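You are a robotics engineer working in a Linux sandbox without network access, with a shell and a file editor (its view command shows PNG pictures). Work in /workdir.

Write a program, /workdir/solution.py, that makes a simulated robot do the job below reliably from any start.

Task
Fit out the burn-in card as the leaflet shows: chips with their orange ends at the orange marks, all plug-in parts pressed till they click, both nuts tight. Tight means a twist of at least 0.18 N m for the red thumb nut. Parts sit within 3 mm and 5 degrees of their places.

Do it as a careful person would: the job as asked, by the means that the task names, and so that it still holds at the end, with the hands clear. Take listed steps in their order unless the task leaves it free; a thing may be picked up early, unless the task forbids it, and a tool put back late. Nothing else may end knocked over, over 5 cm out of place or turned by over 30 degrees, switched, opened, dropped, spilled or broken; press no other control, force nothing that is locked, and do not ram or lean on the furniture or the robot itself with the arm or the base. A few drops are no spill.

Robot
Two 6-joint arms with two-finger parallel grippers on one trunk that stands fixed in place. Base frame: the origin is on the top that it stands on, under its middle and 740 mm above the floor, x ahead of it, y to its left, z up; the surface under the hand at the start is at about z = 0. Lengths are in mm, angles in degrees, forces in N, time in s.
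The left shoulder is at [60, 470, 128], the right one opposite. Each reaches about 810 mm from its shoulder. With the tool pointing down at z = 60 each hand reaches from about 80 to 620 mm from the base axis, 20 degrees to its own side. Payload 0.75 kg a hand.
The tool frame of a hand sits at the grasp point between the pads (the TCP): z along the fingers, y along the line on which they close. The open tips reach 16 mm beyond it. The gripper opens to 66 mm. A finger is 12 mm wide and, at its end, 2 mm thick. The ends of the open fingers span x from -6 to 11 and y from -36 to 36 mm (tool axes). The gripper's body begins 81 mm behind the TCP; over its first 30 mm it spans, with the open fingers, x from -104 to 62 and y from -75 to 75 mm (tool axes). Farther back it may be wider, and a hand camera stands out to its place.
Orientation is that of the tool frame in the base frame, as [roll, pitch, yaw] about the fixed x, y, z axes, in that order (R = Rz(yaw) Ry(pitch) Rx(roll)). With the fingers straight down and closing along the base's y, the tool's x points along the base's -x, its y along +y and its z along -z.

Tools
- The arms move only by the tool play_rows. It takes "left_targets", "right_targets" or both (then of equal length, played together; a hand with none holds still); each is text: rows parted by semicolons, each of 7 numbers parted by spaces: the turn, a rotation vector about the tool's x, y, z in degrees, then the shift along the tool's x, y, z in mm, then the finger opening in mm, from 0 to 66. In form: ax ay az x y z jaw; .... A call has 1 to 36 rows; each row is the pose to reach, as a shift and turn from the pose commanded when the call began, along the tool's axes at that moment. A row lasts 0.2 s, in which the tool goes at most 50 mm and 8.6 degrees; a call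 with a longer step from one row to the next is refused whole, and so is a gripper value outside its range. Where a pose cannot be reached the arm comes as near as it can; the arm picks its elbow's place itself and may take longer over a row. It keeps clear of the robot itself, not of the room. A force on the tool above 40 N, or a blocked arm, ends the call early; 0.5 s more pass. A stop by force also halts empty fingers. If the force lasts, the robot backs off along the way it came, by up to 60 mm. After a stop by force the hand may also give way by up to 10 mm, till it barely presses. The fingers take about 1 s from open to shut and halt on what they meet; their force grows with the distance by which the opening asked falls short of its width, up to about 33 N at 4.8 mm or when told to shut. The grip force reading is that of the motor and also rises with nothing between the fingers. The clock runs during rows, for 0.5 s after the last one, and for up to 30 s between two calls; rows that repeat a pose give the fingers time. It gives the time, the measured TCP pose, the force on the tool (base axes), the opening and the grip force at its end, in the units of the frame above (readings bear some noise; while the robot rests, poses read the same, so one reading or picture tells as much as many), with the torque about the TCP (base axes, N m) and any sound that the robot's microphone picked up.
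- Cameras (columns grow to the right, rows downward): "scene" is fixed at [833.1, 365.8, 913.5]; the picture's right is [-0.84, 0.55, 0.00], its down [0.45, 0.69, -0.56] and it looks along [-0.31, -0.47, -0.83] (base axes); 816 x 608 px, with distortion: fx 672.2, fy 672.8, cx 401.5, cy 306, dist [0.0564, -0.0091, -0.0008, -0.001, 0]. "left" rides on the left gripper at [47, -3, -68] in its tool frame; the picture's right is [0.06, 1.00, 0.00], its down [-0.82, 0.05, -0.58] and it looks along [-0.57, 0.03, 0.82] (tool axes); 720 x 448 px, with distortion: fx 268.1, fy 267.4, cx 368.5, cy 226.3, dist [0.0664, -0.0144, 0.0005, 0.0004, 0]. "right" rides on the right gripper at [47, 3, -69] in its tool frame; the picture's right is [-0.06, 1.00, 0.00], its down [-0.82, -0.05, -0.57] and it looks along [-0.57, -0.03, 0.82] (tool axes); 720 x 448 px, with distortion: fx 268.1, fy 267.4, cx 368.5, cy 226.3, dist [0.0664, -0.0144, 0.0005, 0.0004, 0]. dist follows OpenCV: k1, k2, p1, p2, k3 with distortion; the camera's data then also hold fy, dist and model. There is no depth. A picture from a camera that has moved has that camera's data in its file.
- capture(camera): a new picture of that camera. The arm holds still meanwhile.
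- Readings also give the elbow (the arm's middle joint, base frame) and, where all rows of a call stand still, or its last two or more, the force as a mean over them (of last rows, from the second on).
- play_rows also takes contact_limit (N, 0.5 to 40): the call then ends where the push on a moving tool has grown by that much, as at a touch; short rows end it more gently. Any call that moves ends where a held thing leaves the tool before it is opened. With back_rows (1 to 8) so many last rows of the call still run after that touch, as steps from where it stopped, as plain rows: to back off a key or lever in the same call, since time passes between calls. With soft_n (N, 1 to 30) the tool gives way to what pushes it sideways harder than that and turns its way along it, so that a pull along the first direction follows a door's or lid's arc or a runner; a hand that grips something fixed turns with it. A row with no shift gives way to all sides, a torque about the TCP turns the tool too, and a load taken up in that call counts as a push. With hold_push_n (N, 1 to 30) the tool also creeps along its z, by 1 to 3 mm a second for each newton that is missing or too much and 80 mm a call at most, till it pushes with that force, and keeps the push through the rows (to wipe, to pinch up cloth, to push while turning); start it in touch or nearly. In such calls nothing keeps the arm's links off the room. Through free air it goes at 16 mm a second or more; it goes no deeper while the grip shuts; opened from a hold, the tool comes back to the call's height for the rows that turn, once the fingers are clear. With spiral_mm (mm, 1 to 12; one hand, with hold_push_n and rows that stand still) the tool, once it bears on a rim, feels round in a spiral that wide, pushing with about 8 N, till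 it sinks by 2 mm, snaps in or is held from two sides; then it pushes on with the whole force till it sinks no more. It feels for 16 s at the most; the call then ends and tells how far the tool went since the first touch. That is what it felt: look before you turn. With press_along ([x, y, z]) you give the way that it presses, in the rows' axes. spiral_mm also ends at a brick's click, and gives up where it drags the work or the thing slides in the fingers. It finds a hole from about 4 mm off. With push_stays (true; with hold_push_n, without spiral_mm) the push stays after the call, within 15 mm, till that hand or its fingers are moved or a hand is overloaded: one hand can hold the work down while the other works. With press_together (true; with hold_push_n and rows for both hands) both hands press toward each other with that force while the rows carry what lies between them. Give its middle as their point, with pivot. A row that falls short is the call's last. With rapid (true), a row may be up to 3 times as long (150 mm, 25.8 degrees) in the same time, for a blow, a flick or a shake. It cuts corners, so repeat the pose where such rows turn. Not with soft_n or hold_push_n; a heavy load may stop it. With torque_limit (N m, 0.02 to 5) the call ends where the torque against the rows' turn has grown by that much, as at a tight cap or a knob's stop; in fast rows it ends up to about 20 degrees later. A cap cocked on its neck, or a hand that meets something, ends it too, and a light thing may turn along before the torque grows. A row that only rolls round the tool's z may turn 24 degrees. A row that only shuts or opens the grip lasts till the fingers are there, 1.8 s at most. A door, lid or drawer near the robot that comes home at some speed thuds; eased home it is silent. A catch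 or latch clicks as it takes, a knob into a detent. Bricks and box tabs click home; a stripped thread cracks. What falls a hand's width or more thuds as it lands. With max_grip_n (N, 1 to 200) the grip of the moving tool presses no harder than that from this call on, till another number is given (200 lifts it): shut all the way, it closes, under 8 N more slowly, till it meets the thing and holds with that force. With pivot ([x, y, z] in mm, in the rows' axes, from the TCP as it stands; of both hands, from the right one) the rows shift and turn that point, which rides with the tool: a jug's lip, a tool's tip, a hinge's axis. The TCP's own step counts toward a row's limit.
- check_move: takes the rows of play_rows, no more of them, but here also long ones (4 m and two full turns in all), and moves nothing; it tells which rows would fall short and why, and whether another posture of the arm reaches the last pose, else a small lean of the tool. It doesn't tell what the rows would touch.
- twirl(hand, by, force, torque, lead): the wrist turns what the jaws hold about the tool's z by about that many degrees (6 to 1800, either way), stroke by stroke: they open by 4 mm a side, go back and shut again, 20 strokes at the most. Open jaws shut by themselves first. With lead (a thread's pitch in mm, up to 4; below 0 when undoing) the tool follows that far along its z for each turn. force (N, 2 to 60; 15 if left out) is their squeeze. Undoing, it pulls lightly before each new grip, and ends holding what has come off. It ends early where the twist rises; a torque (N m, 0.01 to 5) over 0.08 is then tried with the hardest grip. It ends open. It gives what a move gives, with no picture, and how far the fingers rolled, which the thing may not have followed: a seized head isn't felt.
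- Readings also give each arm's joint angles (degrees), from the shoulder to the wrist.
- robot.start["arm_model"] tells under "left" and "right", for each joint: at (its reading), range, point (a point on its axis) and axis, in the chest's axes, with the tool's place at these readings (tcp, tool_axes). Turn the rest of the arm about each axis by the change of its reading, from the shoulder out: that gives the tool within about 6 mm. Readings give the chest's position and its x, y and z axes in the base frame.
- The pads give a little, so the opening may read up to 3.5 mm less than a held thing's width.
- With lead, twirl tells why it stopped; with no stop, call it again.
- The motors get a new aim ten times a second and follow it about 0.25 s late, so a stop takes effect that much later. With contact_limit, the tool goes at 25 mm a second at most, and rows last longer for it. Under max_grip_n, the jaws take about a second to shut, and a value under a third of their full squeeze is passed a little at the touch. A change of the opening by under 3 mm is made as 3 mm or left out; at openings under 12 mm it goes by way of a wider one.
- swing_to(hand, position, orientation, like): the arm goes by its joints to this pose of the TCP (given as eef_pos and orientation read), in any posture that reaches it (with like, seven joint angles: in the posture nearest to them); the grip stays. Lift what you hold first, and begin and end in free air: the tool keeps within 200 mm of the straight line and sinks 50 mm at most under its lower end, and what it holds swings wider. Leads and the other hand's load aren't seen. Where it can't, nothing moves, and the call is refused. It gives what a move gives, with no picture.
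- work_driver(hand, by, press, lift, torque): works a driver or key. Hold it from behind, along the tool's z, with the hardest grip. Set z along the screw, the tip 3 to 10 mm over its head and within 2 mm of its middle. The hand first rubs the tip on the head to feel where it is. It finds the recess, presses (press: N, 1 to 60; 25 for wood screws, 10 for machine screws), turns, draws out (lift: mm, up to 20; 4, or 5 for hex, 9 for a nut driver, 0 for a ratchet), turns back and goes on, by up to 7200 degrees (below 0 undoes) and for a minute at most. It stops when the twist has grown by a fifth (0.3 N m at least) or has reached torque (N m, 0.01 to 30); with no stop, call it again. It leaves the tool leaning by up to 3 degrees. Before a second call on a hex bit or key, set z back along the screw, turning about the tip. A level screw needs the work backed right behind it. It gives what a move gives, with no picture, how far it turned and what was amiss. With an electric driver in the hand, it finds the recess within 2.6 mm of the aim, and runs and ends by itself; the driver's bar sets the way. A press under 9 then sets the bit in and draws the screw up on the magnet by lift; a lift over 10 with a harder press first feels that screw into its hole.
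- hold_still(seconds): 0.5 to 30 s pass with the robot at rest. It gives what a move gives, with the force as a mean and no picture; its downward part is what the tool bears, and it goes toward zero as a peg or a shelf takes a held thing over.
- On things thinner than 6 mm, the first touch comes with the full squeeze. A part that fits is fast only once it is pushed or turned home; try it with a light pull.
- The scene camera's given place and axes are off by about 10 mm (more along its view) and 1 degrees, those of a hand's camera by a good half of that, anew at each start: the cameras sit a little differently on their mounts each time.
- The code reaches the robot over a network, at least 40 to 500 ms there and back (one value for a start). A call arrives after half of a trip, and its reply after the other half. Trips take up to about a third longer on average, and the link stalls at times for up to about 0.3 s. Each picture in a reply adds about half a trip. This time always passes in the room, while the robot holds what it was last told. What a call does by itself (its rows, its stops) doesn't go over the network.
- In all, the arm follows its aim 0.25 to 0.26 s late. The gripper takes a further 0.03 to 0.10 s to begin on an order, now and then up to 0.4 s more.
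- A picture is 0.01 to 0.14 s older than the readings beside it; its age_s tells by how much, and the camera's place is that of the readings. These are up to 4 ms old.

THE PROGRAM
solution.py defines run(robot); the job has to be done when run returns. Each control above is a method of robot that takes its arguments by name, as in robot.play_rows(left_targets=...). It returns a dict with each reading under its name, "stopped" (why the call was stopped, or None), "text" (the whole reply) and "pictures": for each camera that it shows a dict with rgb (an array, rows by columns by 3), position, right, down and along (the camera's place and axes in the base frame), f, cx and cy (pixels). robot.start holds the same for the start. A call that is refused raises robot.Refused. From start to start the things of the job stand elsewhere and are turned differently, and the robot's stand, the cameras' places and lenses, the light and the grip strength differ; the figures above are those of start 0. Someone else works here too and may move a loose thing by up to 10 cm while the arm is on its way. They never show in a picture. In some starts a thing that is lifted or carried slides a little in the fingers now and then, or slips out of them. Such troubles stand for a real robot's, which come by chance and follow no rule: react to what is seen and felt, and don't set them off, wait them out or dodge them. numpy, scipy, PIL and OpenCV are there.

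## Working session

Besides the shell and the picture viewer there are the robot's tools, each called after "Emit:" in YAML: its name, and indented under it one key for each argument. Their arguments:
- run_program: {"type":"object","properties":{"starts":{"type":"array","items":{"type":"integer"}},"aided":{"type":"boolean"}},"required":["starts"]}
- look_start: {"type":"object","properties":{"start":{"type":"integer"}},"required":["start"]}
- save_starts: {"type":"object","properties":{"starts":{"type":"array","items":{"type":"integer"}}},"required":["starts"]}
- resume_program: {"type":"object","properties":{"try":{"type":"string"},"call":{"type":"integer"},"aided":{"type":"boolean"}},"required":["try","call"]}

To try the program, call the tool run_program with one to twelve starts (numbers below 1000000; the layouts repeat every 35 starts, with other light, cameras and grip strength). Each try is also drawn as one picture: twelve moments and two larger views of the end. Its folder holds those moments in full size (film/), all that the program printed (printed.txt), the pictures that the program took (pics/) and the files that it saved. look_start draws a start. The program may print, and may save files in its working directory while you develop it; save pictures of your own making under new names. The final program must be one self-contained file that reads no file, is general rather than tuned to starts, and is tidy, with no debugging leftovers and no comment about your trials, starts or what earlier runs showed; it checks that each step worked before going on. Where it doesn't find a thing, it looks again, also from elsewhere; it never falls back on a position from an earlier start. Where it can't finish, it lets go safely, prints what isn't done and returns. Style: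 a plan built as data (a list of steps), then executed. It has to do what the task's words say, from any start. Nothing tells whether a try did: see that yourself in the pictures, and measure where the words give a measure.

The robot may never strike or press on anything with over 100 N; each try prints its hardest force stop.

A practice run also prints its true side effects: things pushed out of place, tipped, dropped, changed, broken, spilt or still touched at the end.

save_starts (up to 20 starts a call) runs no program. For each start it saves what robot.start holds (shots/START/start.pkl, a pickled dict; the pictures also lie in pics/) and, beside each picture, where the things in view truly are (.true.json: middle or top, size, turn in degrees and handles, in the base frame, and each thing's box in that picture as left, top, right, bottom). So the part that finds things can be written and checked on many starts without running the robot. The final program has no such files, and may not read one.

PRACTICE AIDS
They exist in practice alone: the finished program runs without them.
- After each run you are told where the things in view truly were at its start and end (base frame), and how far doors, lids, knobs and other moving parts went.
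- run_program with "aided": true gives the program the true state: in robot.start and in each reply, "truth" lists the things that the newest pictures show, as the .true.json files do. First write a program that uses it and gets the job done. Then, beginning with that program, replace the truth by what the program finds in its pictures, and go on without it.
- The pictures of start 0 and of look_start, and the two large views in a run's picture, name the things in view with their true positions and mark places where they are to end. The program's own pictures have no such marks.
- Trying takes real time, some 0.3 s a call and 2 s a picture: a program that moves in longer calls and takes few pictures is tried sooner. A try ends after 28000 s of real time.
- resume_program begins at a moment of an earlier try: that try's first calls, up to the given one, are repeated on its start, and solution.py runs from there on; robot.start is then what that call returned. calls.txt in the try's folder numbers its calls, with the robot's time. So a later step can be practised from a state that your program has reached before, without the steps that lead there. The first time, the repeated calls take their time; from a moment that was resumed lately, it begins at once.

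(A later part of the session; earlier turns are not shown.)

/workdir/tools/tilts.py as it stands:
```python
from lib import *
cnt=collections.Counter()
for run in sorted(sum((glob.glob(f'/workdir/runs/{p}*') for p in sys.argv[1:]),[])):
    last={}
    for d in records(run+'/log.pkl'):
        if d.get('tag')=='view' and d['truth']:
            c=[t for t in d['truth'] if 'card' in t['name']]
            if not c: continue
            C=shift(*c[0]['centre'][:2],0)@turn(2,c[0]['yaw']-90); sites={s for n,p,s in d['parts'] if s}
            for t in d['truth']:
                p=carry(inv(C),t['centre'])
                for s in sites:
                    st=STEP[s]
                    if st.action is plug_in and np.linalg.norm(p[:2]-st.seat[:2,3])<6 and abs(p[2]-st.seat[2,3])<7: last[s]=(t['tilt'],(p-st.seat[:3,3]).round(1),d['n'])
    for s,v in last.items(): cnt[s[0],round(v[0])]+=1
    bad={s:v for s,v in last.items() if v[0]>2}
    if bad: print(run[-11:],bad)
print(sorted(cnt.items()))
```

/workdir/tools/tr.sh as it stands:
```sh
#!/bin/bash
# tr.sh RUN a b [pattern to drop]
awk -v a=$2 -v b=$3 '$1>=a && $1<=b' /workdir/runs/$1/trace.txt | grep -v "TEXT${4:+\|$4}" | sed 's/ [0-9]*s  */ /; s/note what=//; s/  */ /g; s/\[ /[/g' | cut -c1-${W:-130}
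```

Emit:
run_program:
  starts: [100,79,74,87,83,93,110,92,102,73,76,96]
  aided: true

```text
start 100: the program ran to its end; ended at 1930 s after 1117 calls; force stops 0; side effects: none; picture: runs/030_start100/film.png
truly, at the start (base frame, mm): burn-in card middle [475.0, -170.0, 46.0], turned 90.0 degrees; heat sink middle [478.0, -554.0, 22.0], turned 150.0 degrees; heat sink middle [456.0, -465.0, 22.0], turned -101.0 degrees; heat sink middle [552.0, -388.0, 22.0], turned 101.0 degrees; heat sink middle [486.0, -362.0, 22.0], turned -115.0 degrees; clamp bar middle [380.0, 150.0, 21.0], turned 90.0 degrees; chip carrier middle [586.0, -619.0, 8.0], turned -62.0 degrees; chip carrier middle [594.0, -513.0, 16.0], turned 180.0 degrees; chip carrier middle [597.0, -447.0, 16.0], turned 159.0 degrees; chip carrier middle [614.0, -365.0, 16.0], turned 56.0 degrees; yellow load module middle [396.0, -435.0, 17.0], turned 51.0 degrees; red load module middle [189.0, -400.0, 9.0], turned -165.0 degrees; white load module middle [328.0, -393.0, 9.0], turned -13.0 degrees; blue load module middle [392.0, -493.0, 17.0], turned -86.0 degrees; orange fuse holder middle [525.0, 117.0, 15.0], turned 93.0 degrees; orange fuse holder middle [484.0, 88.0, 15.0], turned -76.0 degrees
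truly, at the end (base frame, mm): burn-in card middle [475.0, -170.0, 46.0], turned 90.0 degrees; heat sink middle [419.0, -95.0, 48.0], turned -90.0 degrees; heat sink middle [420.0, -144.0, 48.0], turned -90.0 degrees; heat sink middle [420.0, -194.0, 48.0], turned 90.0 degrees; heat sink middle [420.0, -245.0, 48.0], turned -90.0 degrees; clamp bar middle [420.0, -170.0, 67.0], turned 90.0 degrees; yellow load module middle [483.0, -245.0, 39.0], turned 90.0 degrees; red load module middle [189.0, -400.0, 9.0], turned -165.0 degrees; white load module middle [328.0, -393.0, 9.0], turned -13.0 degrees; blue load module middle [392.0, -493.0, 17.0], turned -93.0 degrees; orange fuse holder middle [525.0, 117.0, 15.0], turned 93.0 degrees; orange fuse holder middle [484.0, 88.0, 15.0], turned -76.0 degrees; black shorting plug middle [502.0, 175.0, 15.0], turned -178.0 degrees; black shorting plug middle [548.0, 233.0, 15.0], turned -30.0 degrees; grey relay middle [430.0, 141.0, 19.0], turned -117.0 degrees; red thumb nut middle [420.0, -288.0, 80.0], turned 75.0 degrees
448  studs the left arm was  6 (left hand): the held thing left the tool; t
1100 R2 no hand can get at the red load module
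1105 R2 no hand can get at the red load module
1110 R2 no hand can get at the red load module
1115 R2 no hand can get at the red load module
1116 eck R2 nothing is fitted at R2
1116 eck R2 nothing is fitted at R2
1116 eck R2 nothing is fitted at R2
1116 eck R2 nothing is fitted at R2
FAILED ['R2', 'check R2'] calls 1117 sim 1929 real 3201 cpu 308

start 79: the program ran to its end; ended at 3314 s after 2036 calls; force stops 0; side effects: none; picture: runs/030_start79/film.png
truly, at the start (base frame, mm): burn-in card middle [475.0, -120.0, 46.0], turned 90.0 degrees; heat sink middle [479.0, -501.0, 22.0], turned -120.0 degrees; heat sink middle [418.0, -548.0, 24.0], turned 0.0 degrees; heat sink middle [486.0, -416.0, 22.0], turned -175.0 degrees; heat sink middle [424.0, -350.0, 22.0], turned -86.0 degrees; clamp bar middle [360.0, 230.0, 21.0], turned 90.0 degrees; chip carrier middle [368.0, -531.0, 16.0], turned -120.0 degrees; chip carrier middle [492.0, -352.0, 16.0], turned 142.0 degrees; chip carrier middle [565.0, -402.0, 16.0], turned 57.0 degrees; chip carrier middle [626.0, -317.0, 16.0], turned -174.0 degrees; yellow load module middle [363.0, -480.0, 17.0], turned -25.0 degrees; red load module middle [220.0, -445.0, 9.0], turned 14.0 degrees; white load module middle [371.0, -336.0, 17.0], turned -179.0 degrees; blue load module middle [297.0, -392.0, 9.0], turned -81.0 degrees; orange fuse holder middle [601.0, 110.0, 15.0], turned 4.0 degrees; orange fuse holder middle [598.0, 148.0, 15.0], turned 63.0 degrees
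truly, at the end (base frame, mm): burn-in card middle [474.0, -119.0, 46.0], turned 90.0 degrees; heat sink middle [419.0, -94.0, 48.0], turned 90.0 degrees; heat sink middle [419.0, -44.0, 48.0], turned -90.0 degrees; heat sink middle [420.0, -144.0, 48.0], turned -90.0 degrees; heat sink middle [420.0, -194.0, 48.0], turned -90.0 degrees; clamp bar middle [419.0, -119.0, 67.0], turned -90.0 degrees; yellow load module middle [482.0, -194.0, 39.0], turned 90.0 degrees; red load module middle [482.0, -144.0, 39.0], turned -90.0 degrees; white load module middle [483.0, -94.0, 39.0], turned -90.0 degrees; blue load module middle [482.0, -44.0, 39.0], turned -90.0 degrees; orange fuse holder middle [539.0, -219.0, 38.0], turned -89.0 degrees; orange fuse holder middle [538.0, -177.0, 38.0], turned -90.0 degrees; black shorting plug middle [538.0, -127.0, 38.0], turned -89.0 degrees; black shorting plug middle [538.0, -85.0, 38.0], turned 90.0 degrees; grey relay middle [538.0, -25.0, 42.0], turned -89.0 degrees; red thumb nut middle [420.0, -237.0, 80.0], turned -105.0 degrees
379  of U3 the heat sink is not where it was
ok [] calls 2036 sim 3313 real 4567 cpu 320

start 74: the program ran to its end; ended at 3668 s after 2181 calls; force stops 0; side effects: none; picture: runs/030_start74/film.png
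truly, at the start (base frame, mm): burn-in card middle [475.0, -70.0, 46.0], turned 90.0 degrees; heat sink middle [460.0, -523.0, 21.0], turned -166.0 degrees; heat sink middle [376.0, -495.0, 24.0], turned -2.0 degrees; heat sink middle [658.0, -380.0, 22.0], turned -59.0 degrees; heat sink middle [578.0, -278.0, 22.0], turned 44.0 degrees; clamp bar middle [380.0, 240.0, 21.0], turned 90.0 degrees; chip carrier middle [573.0, -457.0, 16.0], turned -28.0 degrees; chip carrier middle [580.0, -407.0, 16.0], turned 90.0 degrees; chip carrier middle [440.0, -323.0, 16.0], turned 65.0 degrees; chip carrier middle [495.0, -402.0, 16.0], turned 140.0 degrees; yellow load module middle [397.0, -372.0, 17.0], turned -87.0 degrees; red load module middle [329.0, -284.0, 9.0], turned -85.0 degrees; white load module middle [203.0, -354.0, 9.0], turned 67.0 degrees; blue load module middle [410.0, -405.0, 22.0], turned 90.0 degrees; orange fuse holder middle [449.0, 228.0, 15.0], turned -114.0 degrees; orange fuse holder middle [473.0, 363.0, 15.0], turned -85.0 degrees
truly, at the end (base frame, mm): burn-in card middle [476.0, -71.0, 46.0], turned 90.0 degrees; heat sink middle [420.0, 4.0, 48.0], turned 90.0 degrees; heat sink middle [421.0, -46.0, 48.0], turned 90.0 degrees; heat sink middle [421.0, -96.0, 48.0], turned 90.0 degrees; heat sink middle [420.0, -147.0, 48.0], turned 90.0 degrees; clamp bar middle [420.0, -71.0, 67.0], turned -90.0 degrees; chip carrier middle [421.0, 4.0, 32.0], turned 90.0 degrees; chip carrier middle [421.0, -46.0, 32.0], turned 90.0 degrees; chip carrier middle [421.0, -146.0, 32.0], turned 90.0 degrees; yellow load module middle [484.0, -146.0, 39.0], turned 90.0 degrees; red load module middle [484.0, -96.0, 39.0], turned -91.0 degrees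; white load module middle [484.0, -46.0, 39.0], turned -90.0 degrees; blue load module middle [484.0, 4.0, 39.0], turned 90.0 degrees; orange fuse holder middle [540.0, -171.0, 38.0], turned -90.0 degrees; orange fuse holder middle [540.0, -129.0, 38.0], turned 90.0 degrees; black shorting plug middle [540.0, -79.0, 38.0], turned 90.0 degrees
540  of U3 the right arm was  9 (right hand): the held thing left the tool;
ok [] calls 2181 sim 3667 real 5174 cpu 374

start 87: the program ran to its end; ended at 2889 s after 1820 calls; force stops 0; side effects: none; picture: runs/030_start87/film.png
truly, at the start (base frame, mm): burn-in card middle [425.0, -20.0, 46.0], turned 90.0 degrees; heat sink middle [490.0, -357.0, 22.0], turned -173.0 degrees; heat sink middle [599.0, -391.0, 25.0], turned 55.0 degrees; heat sink middle [390.0, -311.0, 22.0], turned 78.0 degrees; heat sink middle [485.0, -250.0, 22.0], turned 110.0 degrees; clamp bar middle [330.0, 290.0, 21.0], turned 90.0 degrees; chip carrier middle [539.0, -440.0, 16.0], turned 89.0 degrees; chip carrier middle [380.0, -447.0, 16.0], turned 137.0 degrees; chip carrier middle [566.0, -330.0, 16.0], turned -174.0 degrees; chip carrier middle [574.0, -249.0, 16.0], turned 178.0 degrees; yellow load module middle [140.0, -291.0, 9.0], turned -170.0 degrees; red load module middle [210.0, -336.0, 9.0], turned -159.0 degrees; white load module middle [349.0, -356.0, 17.0], turned 66.0 degrees; blue load module middle [209.0, -256.0, 9.0], turned -64.0 degrees; orange fuse holder middle [408.0, 265.0, 15.0], turned -173.0 degrees; orange fuse holder middle [568.0, 247.0, 15.0], turned 99.0 degrees
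truly, at the end (base frame, mm): burn-in card middle [425.0, -20.0, 46.0], turned 90.0 degrees; heat sink middle [370.0, 5.0, 48.0], turned -90.0 degrees; heat sink middle [369.0, 55.0, 48.0], turned 90.0 degrees; heat sink middle [369.0, -96.0, 48.0], turned 90.0 degrees; heat sink middle [370.0, -45.0, 48.0], turned 90.0 degrees; clamp bar middle [370.0, -21.0, 67.0], turned -90.0 degrees; yellow load module middle [433.0, -95.0, 39.0], turned 90.0 degrees; red load module middle [433.0, -45.0, 39.0], turned 89.0 degrees; white load module middle [433.0, 5.0, 39.0], turned -90.0 degrees; blue load module middle [433.0, 55.0, 39.0], turned -90.0 degrees; orange fuse holder middle [489.0, -78.0, 38.0], turned -90.0 degrees; orange fuse holder middle [489.0, -120.0, 38.0], turned 90.0 degrees; black shorting plug middle [489.0, -28.0, 38.0], turned 90.0 degrees; black shorting plug middle [489.0, 14.0, 38.0], turned 90.0 degrees; grey relay middle [489.0, 74.0, 42.0], turned -89.0 degrees; red thumb nut middle [370.0, -138.0, 80.0], turned -135.0 degrees
296  of U1 the heat sink is not where it was
1458 F2 the fuse holder is not where it was
ok [] calls 1820 sim 2889 real 4070 cpu 291

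start 83: the program ran to its end; ended at 3955 s after 2331 calls; force stops 0; side effects: none; picture: runs/030_start83/film.png
truly, at the start (base frame, mm): burn-in card middle [475.0, -70.0, 46.0], turned 90.0 degrees; heat sink middle [483.0, -483.0, 22.0], turned 91.0 degrees; heat sink middle [470.0, -414.0, 22.0], turned 146.0 degrees; heat sink middle [552.0, -345.0, 22.0], turned 107.0 degrees; heat sink middle [644.0, -353.0, 25.0], turned 67.0 degrees; clamp bar middle [380.0, 240.0, 21.0], turned 90.0 degrees; chip carrier middle [596.0, -466.0, 16.0], turned -72.0 degrees; chip carrier middle [539.0, -417.0, 16.0], turned 27.0 degrees; chip carrier middle [499.0, -279.0, 16.0], turned 97.0 degrees; chip carrier middle [570.0, -269.0, 16.0], turned 45.0 degrees; yellow load module middle [272.0, -360.0, 9.0], turned -128.0 degrees; red load module middle [384.0, -391.0, 17.0], turned 164.0 degrees; white load module middle [412.0, -331.0, 17.0], turned -3.0 degrees; blue load module middle [369.0, -437.0, 17.0], turned -1.0 degrees; orange fuse holder middle [533.0, 161.0, 15.0], turned 86.0 degrees; orange fuse holder middle [541.0, 333.0, 15.0], turned 33.0 degrees
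truly, at the end (base frame, mm): burn-in card middle [475.0, -70.0, 46.0], turned 90.0 degrees; heat sink middle [420.0, 5.0, 48.0], turned 90.0 degrees; heat sink middle [421.0, -95.0, 48.0], turned -90.0 degrees; heat sink middle [421.0, -145.0, 48.0], turned -90.0 degrees; heat sink middle [421.0, -45.0, 48.0], turned 90.0 degrees; clamp bar middle [420.0, -70.0, 67.0], turned -90.0 degrees; chip carrier middle [420.0, -45.0, 32.0], turned 90.0 degrees; chip carrier middle [420.0, -95.0, 32.0], turned 90.0 degrees; yellow load module middle [483.0, -145.0, 39.0], turned 90.0 degrees; red load module middle [483.0, -95.0, 39.0], turned -90.0 degrees; white load module middle [483.0, -45.0, 39.0], turned -91.0 degrees; blue load module middle [483.0, 5.0, 39.0], turned -90.0 degrees; orange fuse holder middle [539.0, -170.0, 38.0], turned 89.0 degrees; orange fuse holder middle [539.0, -128.0, 38.0], turned -90.0 degrees; black shorting plug middle [539.0, -78.0, 38.0], turned -90.0 degrees; black shorting plug middle [539.0, -36.0, 38.0], turned -89.0 degrees
711  studs the clamp bar does not line up with its place
ok [] calls 2331 sim 3955 real 5418 cpu 299

start 93: the program ran to its end; ended at 3045 s after 1769 calls; force stops 0; side effects: none; picture: runs/030_start93/film.png
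truly, at the start (base frame, mm): burn-in card middle [475.0, -70.0, 46.0], turned 90.0 degrees; heat sink middle [496.0, -506.0, 25.0], turned -141.0 degrees; heat sink middle [640.0, -281.0, 25.0], turned 51.0 degrees; heat sink middle [495.0, -342.0, 22.0], turned 90.0 degrees; heat sink middle [401.0, -467.0, 22.0], turned 117.0 degrees; clamp bar middle [407.0, 257.0, 21.0], turned 88.0 degrees; chip carrier middle [516.0, -400.0, 16.0], turned -106.0 degrees; chip carrier middle [580.0, -407.0, 16.0], turned 90.0 degrees; chip carrier middle [556.0, -329.0, 16.0], turned -178.0 degrees; chip carrier middle [506.0, -280.0, 16.0], turned -169.0 degrees; yellow load module middle [354.0, -301.0, 24.0], turned 69.0 degrees; red load module middle [263.0, -374.0, 9.0], turned -1.0 degrees; white load module middle [410.0, -285.0, 22.0], turned 90.0 degrees; blue load module middle [404.0, -392.0, 17.0], turned 55.0 degrees; orange fuse holder middle [485.0, 142.0, 15.0], turned 119.0 degrees; orange fuse holder middle [566.0, 191.0, 15.0], turned 52.0 degrees
truly, at the end (base frame, mm): burn-in card middle [475.0, -70.0, 46.0], turned 90.0 degrees; heat sink middle [419.0, 4.0, 48.0], turned -90.0 degrees; heat sink middle [420.0, -96.0, 48.0], turned 90.0 degrees; heat sink middle [420.0, -145.0, 48.0], turned 90.0 degrees; heat sink middle [420.0, -46.0, 48.0], turned -90.0 degrees; clamp bar middle [420.0, -71.0, 67.0], turned -90.0 degrees; chip carrier middle [420.0, -45.0, 32.0], turned 90.0 degrees; chip carrier middle [420.0, -95.0, 32.0], turned 90.0 degrees; yellow load module middle [483.0, -145.0, 39.0], turned 91.0 degrees; red load module middle [483.0, -95.0, 39.0], turned -90.0 degrees; white load module middle [483.0, -45.0, 39.0], turned 90.0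 degrees; blue load module middle [483.0, 5.0, 39.0], turned -91.0 degrees; orange fuse holder middle [539.0, -170.0, 38.0], turned -89.0 degrees; orange fuse holder middle [539.0, -128.0, 38.0], turned -91.0 degrees; black shorting plug middle [539.0, -78.0, 38.0], turned -90.0 degrees; black shorting plug middle [539.0, -36.0, 38.0], turned -90.0 degrees
ok [] calls 1769 sim 3044 real 4466 cpu 290

start 110: the program ran to its end; ended at 3471 s after 2114 calls; force stops 0; side effects: none; picture: runs/030_start110/film.png
truly, at the start (base frame, mm): burn-in card middle [475.0, -170.0, 46.0], turned 90.0 degrees; heat sink middle [654.0, -617.0, 19.0], turned -38.0 degrees; heat sink middle [429.0, -535.0, 22.0], turned 80.0 degrees; heat sink middle [495.0, -442.0, 22.0], turned 90.0 degrees; heat sink middle [495.0, -376.0, 22.0], turned 90.0 degrees; clamp bar middle [374.0, 153.0, 21.0], turned 91.0 degrees; chip carrier middle [496.0, -580.0, 16.0], turned 11.0 degrees; chip carrier middle [610.0, -504.0, 16.0], turned -156.0 degrees; chip carrier middle [580.0, -443.0, 16.0], turned 90.0 degrees; chip carrier middle [580.0, -379.0, 16.0], turned 90.0 degrees; yellow load module middle [367.0, -542.0, 17.0], turned 71.0 degrees; red load module middle [365.0, -455.0, 17.0], turned -104.0 degrees; white load module middle [419.0, -454.0, 17.0], turned 16.0 degrees; blue load module middle [299.0, -416.0, 9.0], turned -88.0 degrees; orange fuse holder middle [535.0, -19.0, 7.0], turned -12.0 degrees; orange fuse holder middle [541.0, 219.0, 15.0], turned 78.0 degrees
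truly, at the end (base frame, mm): burn-in card middle [481.0, -166.0, 46.0], turned 92.0 degrees; heat sink middle [424.0, -93.0, 48.0], turned 91.0 degrees; heat sink middle [426.0, -142.0, 48.0], turned -89.0 degrees; heat sink middle [427.0, -193.0, 48.0], turned -88.0 degrees; heat sink middle [428.0, -243.0, 48.0], turned 92.0 degrees; clamp bar middle [426.0, -168.0, 67.0], turned -89.0 degrees; chip carrier middle [424.0, -93.0, 32.0], turned 91.0 degrees; yellow load module middle [491.0, -241.0, 39.0], turned 92.0 degrees; red load module middle [490.0, -191.0, 39.0], turned 92.0 degrees; white load module middle [489.0, -141.0, 39.0], turned 92.0 degrees; blue load module middle [487.0, -91.0, 39.0], turned -88.0 degrees; orange fuse holder middle [548.0, -264.0, 38.0], turned -88.0 degrees; orange fuse holder middle [547.0, -222.0, 38.0], turned -89.0 degrees; black shorting plug middle [545.0, -172.0, 38.0], turned -89.0 degrees; black shorting plug middle [544.0, -130.0, 38.0], turned -89.0 degrees; grey relay middle [543.0, -70.0, 42.0], turned -89.0 degrees
1251 R3 the white load module has slid too far in the fingers
ok [] calls 2114 sim 3471 real 4872 cpu 334

start 92: the program ran to its end; ended at 3291 s after 1888 calls; force stops 0; side effects: none; picture: runs/030_start92/film.png
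truly, at the start (base frame, mm): burn-in card middle [425.0, -70.0, 46.0], turned 90.0 degrees; heat sink middle [426.0, -507.0, 25.0], turned -170.0 degrees; heat sink middle [586.0, -276.0, 25.0], turned -102.0 degrees; heat sink middle [431.0, -309.0, 22.0], turned -38.0 degrees; heat sink middle [445.0, -414.0, 22.0], turned -55.0 degrees; clamp bar middle [330.0, 240.0, 21.0], turned 90.0 degrees; chip carrier middle [554.0, -483.0, 16.0], turned 46.0 degrees; chip carrier middle [503.0, -264.0, 16.0], turned -65.0 degrees; chip carrier middle [518.0, -327.0, 16.0], turned 159.0 degrees; chip carrier middle [366.0, -475.0, 16.0], turned 160.0 degrees; yellow load module middle [347.0, -387.0, 17.0], turned 29.0 degrees; red load module middle [235.0, -443.0, 9.0], turned 140.0 degrees; white load module middle [226.0, -367.0, 9.0], turned -141.0 degrees; blue load module middle [317.0, -344.0, 17.0], turned -102.0 degrees; orange fuse holder middle [510.0, 128.0, 15.0], turned 29.0 degrees; orange fuse holder middle [463.0, 156.0, 15.0], turned 39.0 degrees
truly, at the end (base frame, mm): burn-in card middle [425.0, -70.0, 46.0], turned 90.0 degrees; heat sink middle [369.0, 5.0, 48.0], turned -90.0 degrees; heat sink middle [369.0, -95.0, 48.0], turned -90.0 degrees; heat sink middle [369.0, -146.0, 48.0], turned 90.0 degrees; heat sink middle [370.0, -45.0, 48.0], turned 90.0 degrees; clamp bar middle [370.0, -70.0, 67.0], turned -90.0 degrees; yellow load module middle [433.0, -145.0, 39.0], turned 90.0 degrees; red load module middle [433.0, -95.0, 39.0], turned 90.0 degrees; white load module middle [433.0, -45.0, 39.0], turned -89.0 degrees; blue load module middle [433.0, 5.0, 39.0], turned 90.0 degrees; orange fuse holder middle [489.0, -170.0, 38.0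], turned -90.0 degrees; orange fuse holder middle [489.0, -128.0, 38.0], turned 90.0 degrees; black shorting plug middle [489.0, -78.0, 38.0], turned 90.0 degrees; black shorting plug middle [489.0, -36.0, 38.0], turned 90.0 degrees; grey relay middle [489.0, 24.0, 42.0], turned 89.0 degrees; red thumb nut middle [370.0, -188.0, 80.0], turned -165.0 degrees
319  of U2 the right arm was  5 (right hand): the held thing left the tool;
ok [] calls 1888 sim 3291 real 4612 cpu 314

start 102: the program ran to its end; ended at 3702 s after 2190 calls; force stops 0; side effects: none; picture: runs/030_start102/film.png
truly, at the start (base frame, mm): burn-in card middle [475.0, -70.0, 46.0], turned 90.0 degrees; heat sink middle [441.0, -342.0, 22.0], turned 51.0 degrees; heat sink middle [527.0, -384.0, 22.0], turned 148.0 degrees; heat sink middle [382.0, -525.0, 22.0], turned 178.0 degrees; heat sink middle [664.0, -381.0, 21.0], turned -88.0 degrees; clamp bar middle [389.0, 282.0, 21.0], turned 84.0 degrees; chip carrier middle [554.0, -482.0, 16.0], turned -29.0 degrees; chip carrier middle [631.0, -455.0, 16.0], turned -6.0 degrees; chip carrier middle [487.0, -447.0, 16.0], turned 143.0 degrees; chip carrier middle [586.0, -285.0, 16.0], turned 90.0 degrees; yellow load module middle [382.0, -326.0, 17.0], turned -170.0 degrees; red load module middle [406.0, -401.0, 17.0], turned 64.0 degrees; white load module middle [275.0, -427.0, 9.0], turned 46.0 degrees; blue load module middle [314.0, -357.0, 9.0], turned -103.0 degrees; orange fuse holder middle [551.0, 159.0, 15.0], turned -97.0 degrees; orange fuse holder middle [614.0, 173.0, 15.0], turned 54.0 degrees
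truly, at the end (base frame, mm): burn-in card middle [475.0, -70.0, 46.0], turned 90.0 degrees; heat sink middle [421.0, -145.0, 48.0], turned 90.0 degrees; heat sink middle [420.0, -96.0, 48.0], turned -90.0 degrees; heat sink middle [421.0, 4.0, 48.0], turned -90.0 degrees; heat sink middle [420.0, -46.0, 48.0], turned -89.0 degrees; clamp bar middle [420.0, -71.0, 67.0], turned -90.0 degrees; yellow load module middle [483.0, -145.0, 39.0], turned -90.0 degrees; red load module middle [483.0, -95.0, 39.0], turned 90.0 degrees; white load module middle [483.0, -45.0, 39.0], turned -90.0 degrees; blue load module middle [483.0, 5.0, 39.0], turned 91.0 degrees; orange fuse holder middle [540.0, -170.0, 38.0], turned -91.0 degrees; orange fuse holder middle [539.0, -129.0, 38.0], turned -90.0 degrees; black shorting plug middle [539.0, -78.0, 38.0], turned 91.0 degrees; black shorting plug middle [539.0, -36.0, 38.0], turned -90.0 degrees; grey relay middle [539.0, 24.0, 42.0], turned 91.0 degrees; red thumb nut middle [420.0, -188.0, 80.0], turned -14.0 degrees
ok [] calls 2190 sim 3701 real 5017 cpu 309

start 73: the program ran to its end; ended at 3065 s after 1900 calls; force stops 0; side effects: none; picture: runs/030_start73/film.png
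truly, at the start (base frame, mm): burn-in card middle [475.0, -170.0, 46.0], turned 90.0 degrees; heat sink middle [469.0, -577.0, 22.0], turned 111.0 degrees; heat sink middle [613.0, -548.0, 22.0], turned 29.0 degrees; heat sink middle [449.0, -447.0, 22.0], turned -101.0 degrees; heat sink middle [472.0, -373.0, 22.0], turned 144.0 degrees; clamp bar middle [380.0, 140.0, 21.0], turned 90.0 degrees; chip carrier middle [528.0, -575.0, 16.0], turned -20.0 degrees; chip carrier middle [556.0, -492.0, 16.0], turned 34.0 degrees; chip carrier middle [617.0, -439.0, 16.0], turned 113.0 degrees; chip carrier middle [494.0, -503.0, 16.0], turned -131.0 degrees; yellow load module middle [367.0, -494.0, 17.0], turned -13.0 degrees; red load module middle [368.0, -442.0, 17.0], turned -145.0 degrees; white load module middle [252.0, -462.0, 9.0], turned 58.0 degrees; blue load module middle [410.0, -505.0, 22.0], turned 90.0 degrees; orange fuse holder middle [537.0, 228.0, 15.0], turned 139.0 degrees; orange fuse holder middle [497.0, 103.0, 15.0], turned -65.0 degrees
truly, at the end (base frame, mm): burn-in card middle [475.0, -170.0, 46.0], turned 90.0 degrees; heat sink middle [420.0, -145.0, 48.0], turned -90.0 degrees; heat sink middle [419.0, -95.0, 48.0], turned 90.0 degrees; heat sink middle [419.0, -195.0, 48.0], turned -90.0 degrees; heat sink middle [419.0, -246.0, 48.0], turned -90.0 degrees; clamp bar middle [419.0, -171.0, 67.0], turned 90.0 degrees; chip carrier middle [420.0, -95.0, 32.0], turned 90.0 degrees; yellow load module middle [483.0, -245.0, 39.0], turned 90.0 degrees; red load module middle [482.0, -195.0, 39.0], turned 90.0 degrees; white load module middle [483.0, -145.0, 39.0], turned -91.0 degrees; blue load module middle [483.0, -95.0,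 39.0], turned 90.0 degrees; orange fuse holder middle [538.0, -228.0, 38.0], turned -91.0 degrees; orange fuse holder middle [538.0, -270.0, 38.0], turned 90.0 degrees; black shorting plug middle [539.0, -178.0, 38.0], turned -91.0 degrees; black shorting plug middle [539.0, -136.0, 38.0], turned -90.0 degrees; grey relay middle [539.0, -76.0, 42.0], turned 90.0 degrees
ok [] calls 1900 sim 3064 real 4313 cpu 312

start 76: the program ran to its end; ended at 4227 s after 2303 calls; force stops 0; side effects: none; picture: runs/030_start76/film.png
truly, at the start (base frame, mm): burn-in card middle [475.0, -120.0, 46.0], turned 90.0 degrees; heat sink middle [522.0, -551.0, 25.0], turned 21.0 degrees; heat sink middle [504.0, -390.0, 22.0], turned 52.0 degrees; heat sink middle [657.0, -370.0, 21.0], turned 91.0 degrees; heat sink middle [495.0, -326.0, 22.0], turned 90.0 degrees; clamp bar middle [392.0, 212.0, 21.0], turned 89.0 degrees; chip carrier middle [594.0, -464.0, 16.0], turned -37.0 degrees; chip carrier middle [498.0, -453.0, 16.0], turned 46.0 degrees; chip carrier middle [628.0, -529.0, 17.0], turned 19.0 degrees; chip carrier middle [576.0, -356.0, 16.0], turned 26.0 degrees; yellow load module middle [379.0, -402.0, 17.0], turned 61.0 degrees; red load module middle [405.0, -482.0, 17.0], turned 118.0 degrees; white load module middle [396.0, -354.0, 17.0], turned 43.0 degrees; blue load module middle [247.0, -392.0, 9.0], turned -7.0 degrees; orange fuse holder middle [552.0, 308.0, 15.0], turned 154.0 degrees; orange fuse holder middle [574.0, 126.0, 15.0], turned -111.0 degrees
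truly, at the end (base frame, mm): burn-in card middle [475.0, -120.0, 46.0], turned 90.0 degrees; heat sink middle [421.0, -45.0, 44.0], turned 92.0 degrees; heat sink middle [420.0, -146.0, 48.0], turned 90.0 degrees; heat sink middle [420.0, -94.0, 48.0], turned -90.0 degrees; heat sink middle [419.0, -195.0, 48.0], turned 90.0 degrees; clamp bar middle [419.0, -120.0, 67.0], turned -90.0 degrees; chip carrier middle [628.0, -529.0, 17.0], turned 19.0 degrees; yellow load module middle [483.0, -195.0, 39.0], turned 90.0 degrees; red load module middle [483.0, -145.0, 39.0], turned 90.0 degrees; white load module middle [483.0, -95.0, 39.0], turned -91.0 degrees; blue load module middle [483.0, -45.0, 39.0], turned -90.0 degrees; orange fuse holder middle [539.0, -178.0, 38.0], turned -90.0 degrees; orange fuse holder middle [539.0, -220.0, 38.0], turned -90.0 degrees; black shorting plug middle [539.0, -128.0, 38.0], turned -89.0 degrees; black shorting plug middle [539.0, -86.0, 38.0], turned -90.0 degrees; grey relay middle [539.0, -26.0, 42.0], turned -90.0 degrees
295 U4 the chip is not to be found
377 U4 the chip is not to be found
456 U4 the chip is not to be found
537 U4 the chip is not to be found
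FAILED ['U4'] calls 2303 sim 4227 real 5584 cpu 351

start 96: the program ran to its end; ended at 3594 s after 1937 calls; force stops 0; side effects: none; picture: runs/030_start96/film.png
truly, at the start (base frame, mm): burn-in card middle [475.0, -170.0, 46.0], turned 90.0 degrees; heat sink middle [484.0, -603.0, 25.0], turned -170.0 degrees; heat sink middle [468.0, -527.0, 22.0], turned 122.0 degrees; heat sink middle [429.0, -441.0, 22.0], turned 48.0 degrees; heat sink middle [503.0, -331.0, 22.0], turned 180.0 degrees; clamp bar middle [364.0, 166.0, 21.0], turned 93.0 degrees; chip carrier middle [611.0, -577.0, 16.0], turned -73.0 degrees; chip carrier middle [580.0, -507.0, 16.0], turned 90.0 degrees; chip carrier middle [619.0, -463.0, 16.0], turned 84.0 degrees; chip carrier middle [558.0, -371.0, 16.0], turned -76.0 degrees; yellow load module middle [397.0, -501.0, 17.0], turned -58.0 degrees; red load module middle [410.0, -565.0, 22.0], turned 90.0 degrees; white load module middle [410.0, -385.0, 22.0], turned 90.0 degrees; blue load module middle [267.0, -421.0, 9.0], turned -160.0 degrees; orange fuse holder middle [513.0, 115.0, 15.0], turned 114.0 degrees; orange fuse holder middle [478.0, 66.0, 15.0], turned 18.0 degrees
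truly, at the end (base frame, mm): burn-in card middle [475.0, -170.0, 46.0], turned 90.0 degrees; heat sink middle [419.0, -95.0, 48.0], turned 90.0 degrees; heat sink middle [420.0, -145.0, 48.0], turned -90.0 degrees; heat sink middle [420.0, -195.0, 48.0], turned 90.0 degrees; heat sink middle [420.0, -246.0, 48.0], turned 90.0 degrees; clamp bar middle [420.0, -170.0, 67.0], turned 90.0 degrees; chip carrier middle [420.0, -95.0, 32.0], turned 90.0 degrees; yellow load module middle [483.0, -245.0, 39.0], turned 90.0 degrees; red load module middle [483.0, -195.0, 39.0], turned -90.0 degrees; white load module middle [483.0, -145.0, 39.0], turned 90.0 degrees; blue load module middle [483.0, -95.0, 39.0], turned 90.0 degrees; orange fuse holder middle [539.0, -228.0, 38.0], turned -90.0 degrees; orange fuse holder middle [539.0, -270.0, 38.0], turned -91.0 degrees; black shorting plug middle [539.0, -178.0, 38.0], turned -90.0 degrees; black shorting plug middle [539.0, -136.0, 38.0], turned -90.0 degrees; grey relay middle [539.0, -77.0, 42.0], turned 89.0 degrees
ok [] calls 1937 sim 3593 real 5020 cpu 309
```

```bash
cd /workdir/tools; python3 tilts.py 030; grep -h -B2 -A8 "what=straighten" ../runs/030*/trace.txt | grep "stance\|straighten\|==" | sed 's/ [0-9]*s  */ /; s/note what=//; s/  */ /g; s/\[ /[/g' | cut -c1-120 | head -90; grep -c leant ../runs/030*/trace.txt | tr '\n' ' '
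```

```text
[(('F', 0), 8), (('F', 1), 14), (('R', 0), 13), (('R', 1), 31), (('R', 2), 1), (('U', 0), 47)]
2149 straighten side=right width=24.0 squaring=0.1 error=[0. -0.7 0. 0.2 -0.3 0.1]
2154 stance off=[0. 1.6 0.5 -8.2 0.7 1.5] hits=23 seen=25
2159 stance off=[0. 0. -0. -0.4 -0.4 -0.5] hits=34 seen=47
2159 == recheck R1
2164 stance off=[-0.1 0.4 -0.5 -0.3 -0.9 -0.2] hits=29 seen=29
2164 == recheck R2
1040 straighten side=right width=18.0 squaring=1.0 error=[-1.4 0.2 0.2 -0.2 0.3 0. ]
1045 stance off=[-0.7 0.7 0.8 0.2 -1.1 -0.2] hits=26 seen=34
1047 stance off=[-0.2 0.4 -0.4 -0.6 -0.5 0.8] hits=61 seen=73
1047 == red load module at R2
1875 straighten side=right width=22.0 squaring=1.0 error=[0.2 0.6 0.9 0.6 0.2 -0.1]
1880 stance off=[-0.5 -0.7 0.7 0.3 1.3 -1. ] hits=32 seen=42
1885 stance off=[-0.2 -0.3 -0. 0.4 0.2 -0.7] hits=63 seen=76
1885 == shorting plug at J1
2087 straighten side=right width=13.0 squaring=0.9 error=[-0.3 -0.3 -2. -0.1 -0.2 0.1]
2092 stance off=[-0.4 0.3 0.5 0.4 0.5 -0.1] hits=22 seen=28
2094 stance off=[-0.4 0.2 0.3 0.9 0.4 0.2] hits=51 seen=60
2094 == recheck R1
2096 stance off=[-0.3 0.1 0.2 0.2 -0.1 0. ] hits=27 seen=27
2096 == recheck R2
1149 straighten side=right width=28.0 squaring=1.0 error=[0.3 1. -0.7 0.6 -0.3 -0.1]
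1154 stance off=[0.4 0.2 0.5 0.5 0.1 -0.7] hits=32 seen=34
1154 == blue load module at R4
1885 straighten side=right width=24.0 squaring=0.9 error=[0.5 0.5 -0.7 0.2 -0.2 -0. ]
1890 stance off=[-0.4 0.2 1.1 0.5 -0.5 0. ] hits=23 seen=28
1890 == recheck K1
1892 stance off=[0.1 -0.1 -0. 0.4 -1.1 -0.3] hits=35 seen=36
1892 == recheck J1
1894 stance off=[0.1 -0.8 0.1 -2. 1. 1. ] hits=20 seen=28
1280 straighten side=right width=18.0 squaring=1.0 error=[0.5 -0. -0.6 -0.1 0. -0.1]
1285 stance off=[-0.6 0.3 0.9 -0.9 0.2 -0.8] hits=32 seen=34
1285 == white load module at R3
1440 straighten side=right width=18.0 squaring=1.0 error=[-0. -0.3 0.4 0. -0.7 -0. ]
1445 stance off=[0.2 0.1 0.5 0.3 0.3 -0.7] hits=26 seen=27
1445 == blue load module at R4
2160 straighten side=right width=18.0 squaring=0.9 error=[1.1 -0. -2.2 -0.5 -0.5 0.3]
2165 stance off=[-0.1 0.1 0.2 -0.5 -0.7 -0.6] hits=26 seen=27
2165 == recheck R4
2167 stance off=[0.1 0. 0. -0.2 0.6 0.3] hits=38 seen=39
2167 == recheck F1
2169 stance off=[0.5 0.1 1.3 0.5 -3.5 0. ] hits=25 seen=28
1875 straighten side=right width=13.0 squaring=0.8 error=[-0.2 -0.8 -1.3 0. 0.4 0.1]
1880 stance off=[-0.1 -0. 0. 0.2 -0.3 0.1] hits=21 seen=22
1880 == relay at K1
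1038 straighten side=right width=28.0 squaring=0.9 error=[-0.5 -0.7 -1.3 -0.6 -0.4 0.6]
1043 stance off=[-0.1 -0.1 1. -0.3 -1.7 -0.1] hits=32 seen=34
1043 == red load module at R2
1747 straighten side=left width=22.0 squaring=0.5 error=[0. 0.7 -1.1 -0.7 0.5 0.2]
1752 stance off=[0.2 0. 0.4 -0.9 0.2 0.7] hits=31 seen=34
1752 == shorting plug at J1
1882 straighten side=right width=24.0 squaring=0.4 error=[0.1 0.3 -1.6 -0.2 -0.1 0.1]
1887 stance off=[0.1 0. 0.1 -0.3 0.4 0.4] hits=20 seen=22
1887 == shorting plug at J2
1541 straighten side=right width=28.0 squaring=0.9 error=[-0.1 0.3 0.9 -0.1 0.2 -0. ]
1546 stance off=[0. 0.3 0.6 0.1 0.5 -0.6] hits=28 seen=29
1546 == blue load module at R4
2066 straighten side=left width=22.0 squaring=0.7 error=[0.1 1.7 -0.5 0.1 0.2 -0.2]
2071 stance off=[0.2 -0.2 -0. -0.4 0.3 -0.6] hits=33 seen=34
2071 == shorting plug at J1
1788 straighten side=left width=13.0 squaring=1.0 error=[-1.5 -0.5 -1.2 -0.1 -0.1 -0.2]
1793 stance off=[-0.7 0.4 0.8 0.3 0.1 -0.4] hits=22 seen=28
1795 stance off=[-0.1 0.1 0.3 -1. -1. -0.9] hits=54 seen=61
1795 == recheck R1
1797 stance off=[-0.1 -0.1 -0. -0.3 0.9 -0. ] hits=29 seen=29
1797 == recheck R2
1687 straighten side=left width=22.0 squaring=1.0 error=[-0.3 -1.5 -0.7 -0.3 -0. 0.3]
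1692 stance off=[-0.5 0.6 1.2 1.3 -1.9 1.1] hits=35 seen=42
1694 stance off=[-0.4 -0.1 0.4 0.7 -2.1 0.4] hits=71 seen=78
1694 == shorting plug at J1
1879 straighten side=right width=13.0 squaring=0.9 error=[0.5 0.2 -0.6 -0.1 -0.3 0. ]
1884 stance off=[0.1 -0. 0.1 0.2 0.7 0.8] hits=21 seen=22
1884 == recheck J2
1886 stance off=[0.3 0.1 -0. -0.1 1.2 0.5] hits=21 seen=22
1888 == end
1566 straighten side=right width=13.0 squaring=1.0 error=[0.1 0.3 0.1 -0.2 -1.1 -0.2]
1571 stance off=[-0.2 0.1 0.3 -0.4 0.8 0.6] hits=18 seen=28
1573 stance off=[0. 0.3 0.2 0.5 0.3 0.6] hits=49 seen=61
1573 == shorting plug at J2
1700 straighten side=right width=24.0 squaring=0.3 error=[-0.1 -1.1 -1. 0.6 0.1 0.1]
1705 stance off=[0.1 0.3 -1.6 -2.2 -0.1 -0.9] hits=25 seen=25
1710 stance off=[0.2 0.3 -0.3 0.5 0.7 -0.3] hits=38 seen=44
1710 == recheck R1
1715 stance off=[-0. 0.5 0.1 -0.3 0.4 0.3] hits=28 seen=29
1715 == recheck R2
1735 straighten side=right width=24.0 squaring=1.0 error=[-0.8 -0.2 -0.2 0.3 0.1 -0.4]
1740 stance off=[0. 0. 0.2 -0.7 -0.5 0.1] hits=25 seen=28
1740 == recheck F2
1742 stance off=[0.2 0. 0.8 0.5 -1.3 -0.4] hits=22 seen=25
1742 == recheck K1
1744 stance off=[0. -0.2 0.4 0.8 -0.4 0.5] hits=33 seen=34
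../runs/030_start100/trace.txt:0 ../runs/030_start102/trace.txt:0 ../runs/030_start110/trace.txt:0 ../runs/030_start73/trace.txt:0 ../runs/030_start74/trace.txt:0 ../runs/030_start76/trace.txt:0 ../runs/030_start79/trace.txt:0 ../runs/030_start83/trace.txt:0 ../runs/030_start87/trace.txt:0 ../runs/030_start92/trace.txt:0 ../runs/030_start93/trace.txt:0 ../runs/030_start96/trace.txt:0 
```

```bash
cd /workdir/tools; W=150 ./tr.sh 030_start100 1090 1106; W=150 ./tr.sh 030_start76 40 110 "hold\|card\|line\|touch" | head -50; W=150 ./tr.sh 030_start76 290 380
```

```text
1092 == check R1
1094 card [0.1 0.1 -0.4 0. -0.1 -0.2] 181 208
1094 stance off=[0. -0. 0.6 -0.5 -0.3 -0.2] hits=31 seen=34
1094 == red load module at R2
1098 refit red lo n2 m0.93 tilt0 [196.7 -421.6 9.2] moved 1
1098 label kind=red load module sharpness=[-0.5 0.9 -0.1 0.8] contrast=[1. 42. 1. 0.]
1098 move red load module [196.7 -421.6 8.8] z [1. 0.3 0. ] NONE
1100 refit red lo n1 m0.86 tilt1 [196.6 -421.7 8.5] moved 0
1100 MISHAP no hand can get at the red load module
1100 == recover
1101 == red load module at R2
1103 refit red lo n1 m0.88 tilt1 [196.3 -421.4 8.5] moved 1
1103 move red load module [196.3 -421.4 8.8] z [1. 0.3 0. ] NONE
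1105 refit red lo n1 m0.88 tilt1 [196.4 -421.5 8.4] moved 0
1105 MISHAP no hand can get at the red load module
1105 == recover
1106 == red load module at R2
47 == find the parts
66 found kind=heat sink at=[497. -317.3 22.6] score=99.6 kept=True
66 found kind=white load module at=[398.4 -345.8 17.3] score=99.8 kept=True
66 found kind=heat sink at=[506.1 -381.2 21.5] score=92.4 kept=True
66 found kind=red load module at=[407.5 -473.7 16.9] score=93.7 kept=True
66 found kind=yellow load module at=[381.5 -394. 17.2] score=89.8 kept=True
66 found kind=heat sink at=[525.4 -541.6 23.7] score=81.3 kept=True
70 refit clamp n2 m1.20 tilt0 [389.3 220.3 20.9] moved 0
70 found kind=clamp bar at=[389.3 220.3 20.9] score=80.0 kept=True
70 found kind=thumb nut at=[476.8 216.7 18.3] score=86.8 kept=True
70 found kind=thumb nut at=[488.4 345.9 17.9] score=85.6 kept=True
70 found kind=heat sink at=[659.7 -359.9 19.7] score=76.2 kept=True
70 found kind=shorting plug at=[613.7 343.1 14.4] score=76.5 kept=True
70 found kind=chip at=[596.6 -454.8 13.7] score=74.5 kept=True
70 found kind=chip at=[578. -347.1 14. ] score=74.3 kept=True
70 found kind=chip at=[501. -444.4 13.7] score=72.1 kept=True
70 found kind=shorting plug at=[638.1 280.6 14.8] score=70.9 kept=True
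74 refit relay n2 m0.64 tilt0 [516. 160.7 19.4] moved 2
74 found kind=relay at=[516. 160.7 19.4] score=58.7 kept=True
78 refit chip n2 m0.33 tilt3 [419.3 -38.3 33.5] moved 5
83 refit chip n3 m0.27 tilt2 [419.9 -36.9 32.6] moved 4
83 found kind=chip at=[420.2 -33.4 33.9] score=39.3 kept=False
93 found kind=blue load module at=[248.8 -385.3 9.3] score=88.1 kept=True
290 press force=14 strayed=[-0.2 -0.1 0. ] read=[5.9 6.2 23.9] clicked=False
291 press force=18 strayed=[-0.3 -0.1 0. ] read=[-3.3 -5.2 23.5] clicked=False
292 press force=21 strayed=[0.2 -0.1 -1.8] read=[-4.6 -5.8 23.7] clicked=True
292 pressed left=-0.7 clicked=True
295 == chip at U4
295 MISHAP the chip is not to be found
295 == recover
377 == chip at U4
377 MISHAP the chip is not to be found
377 == recover
```

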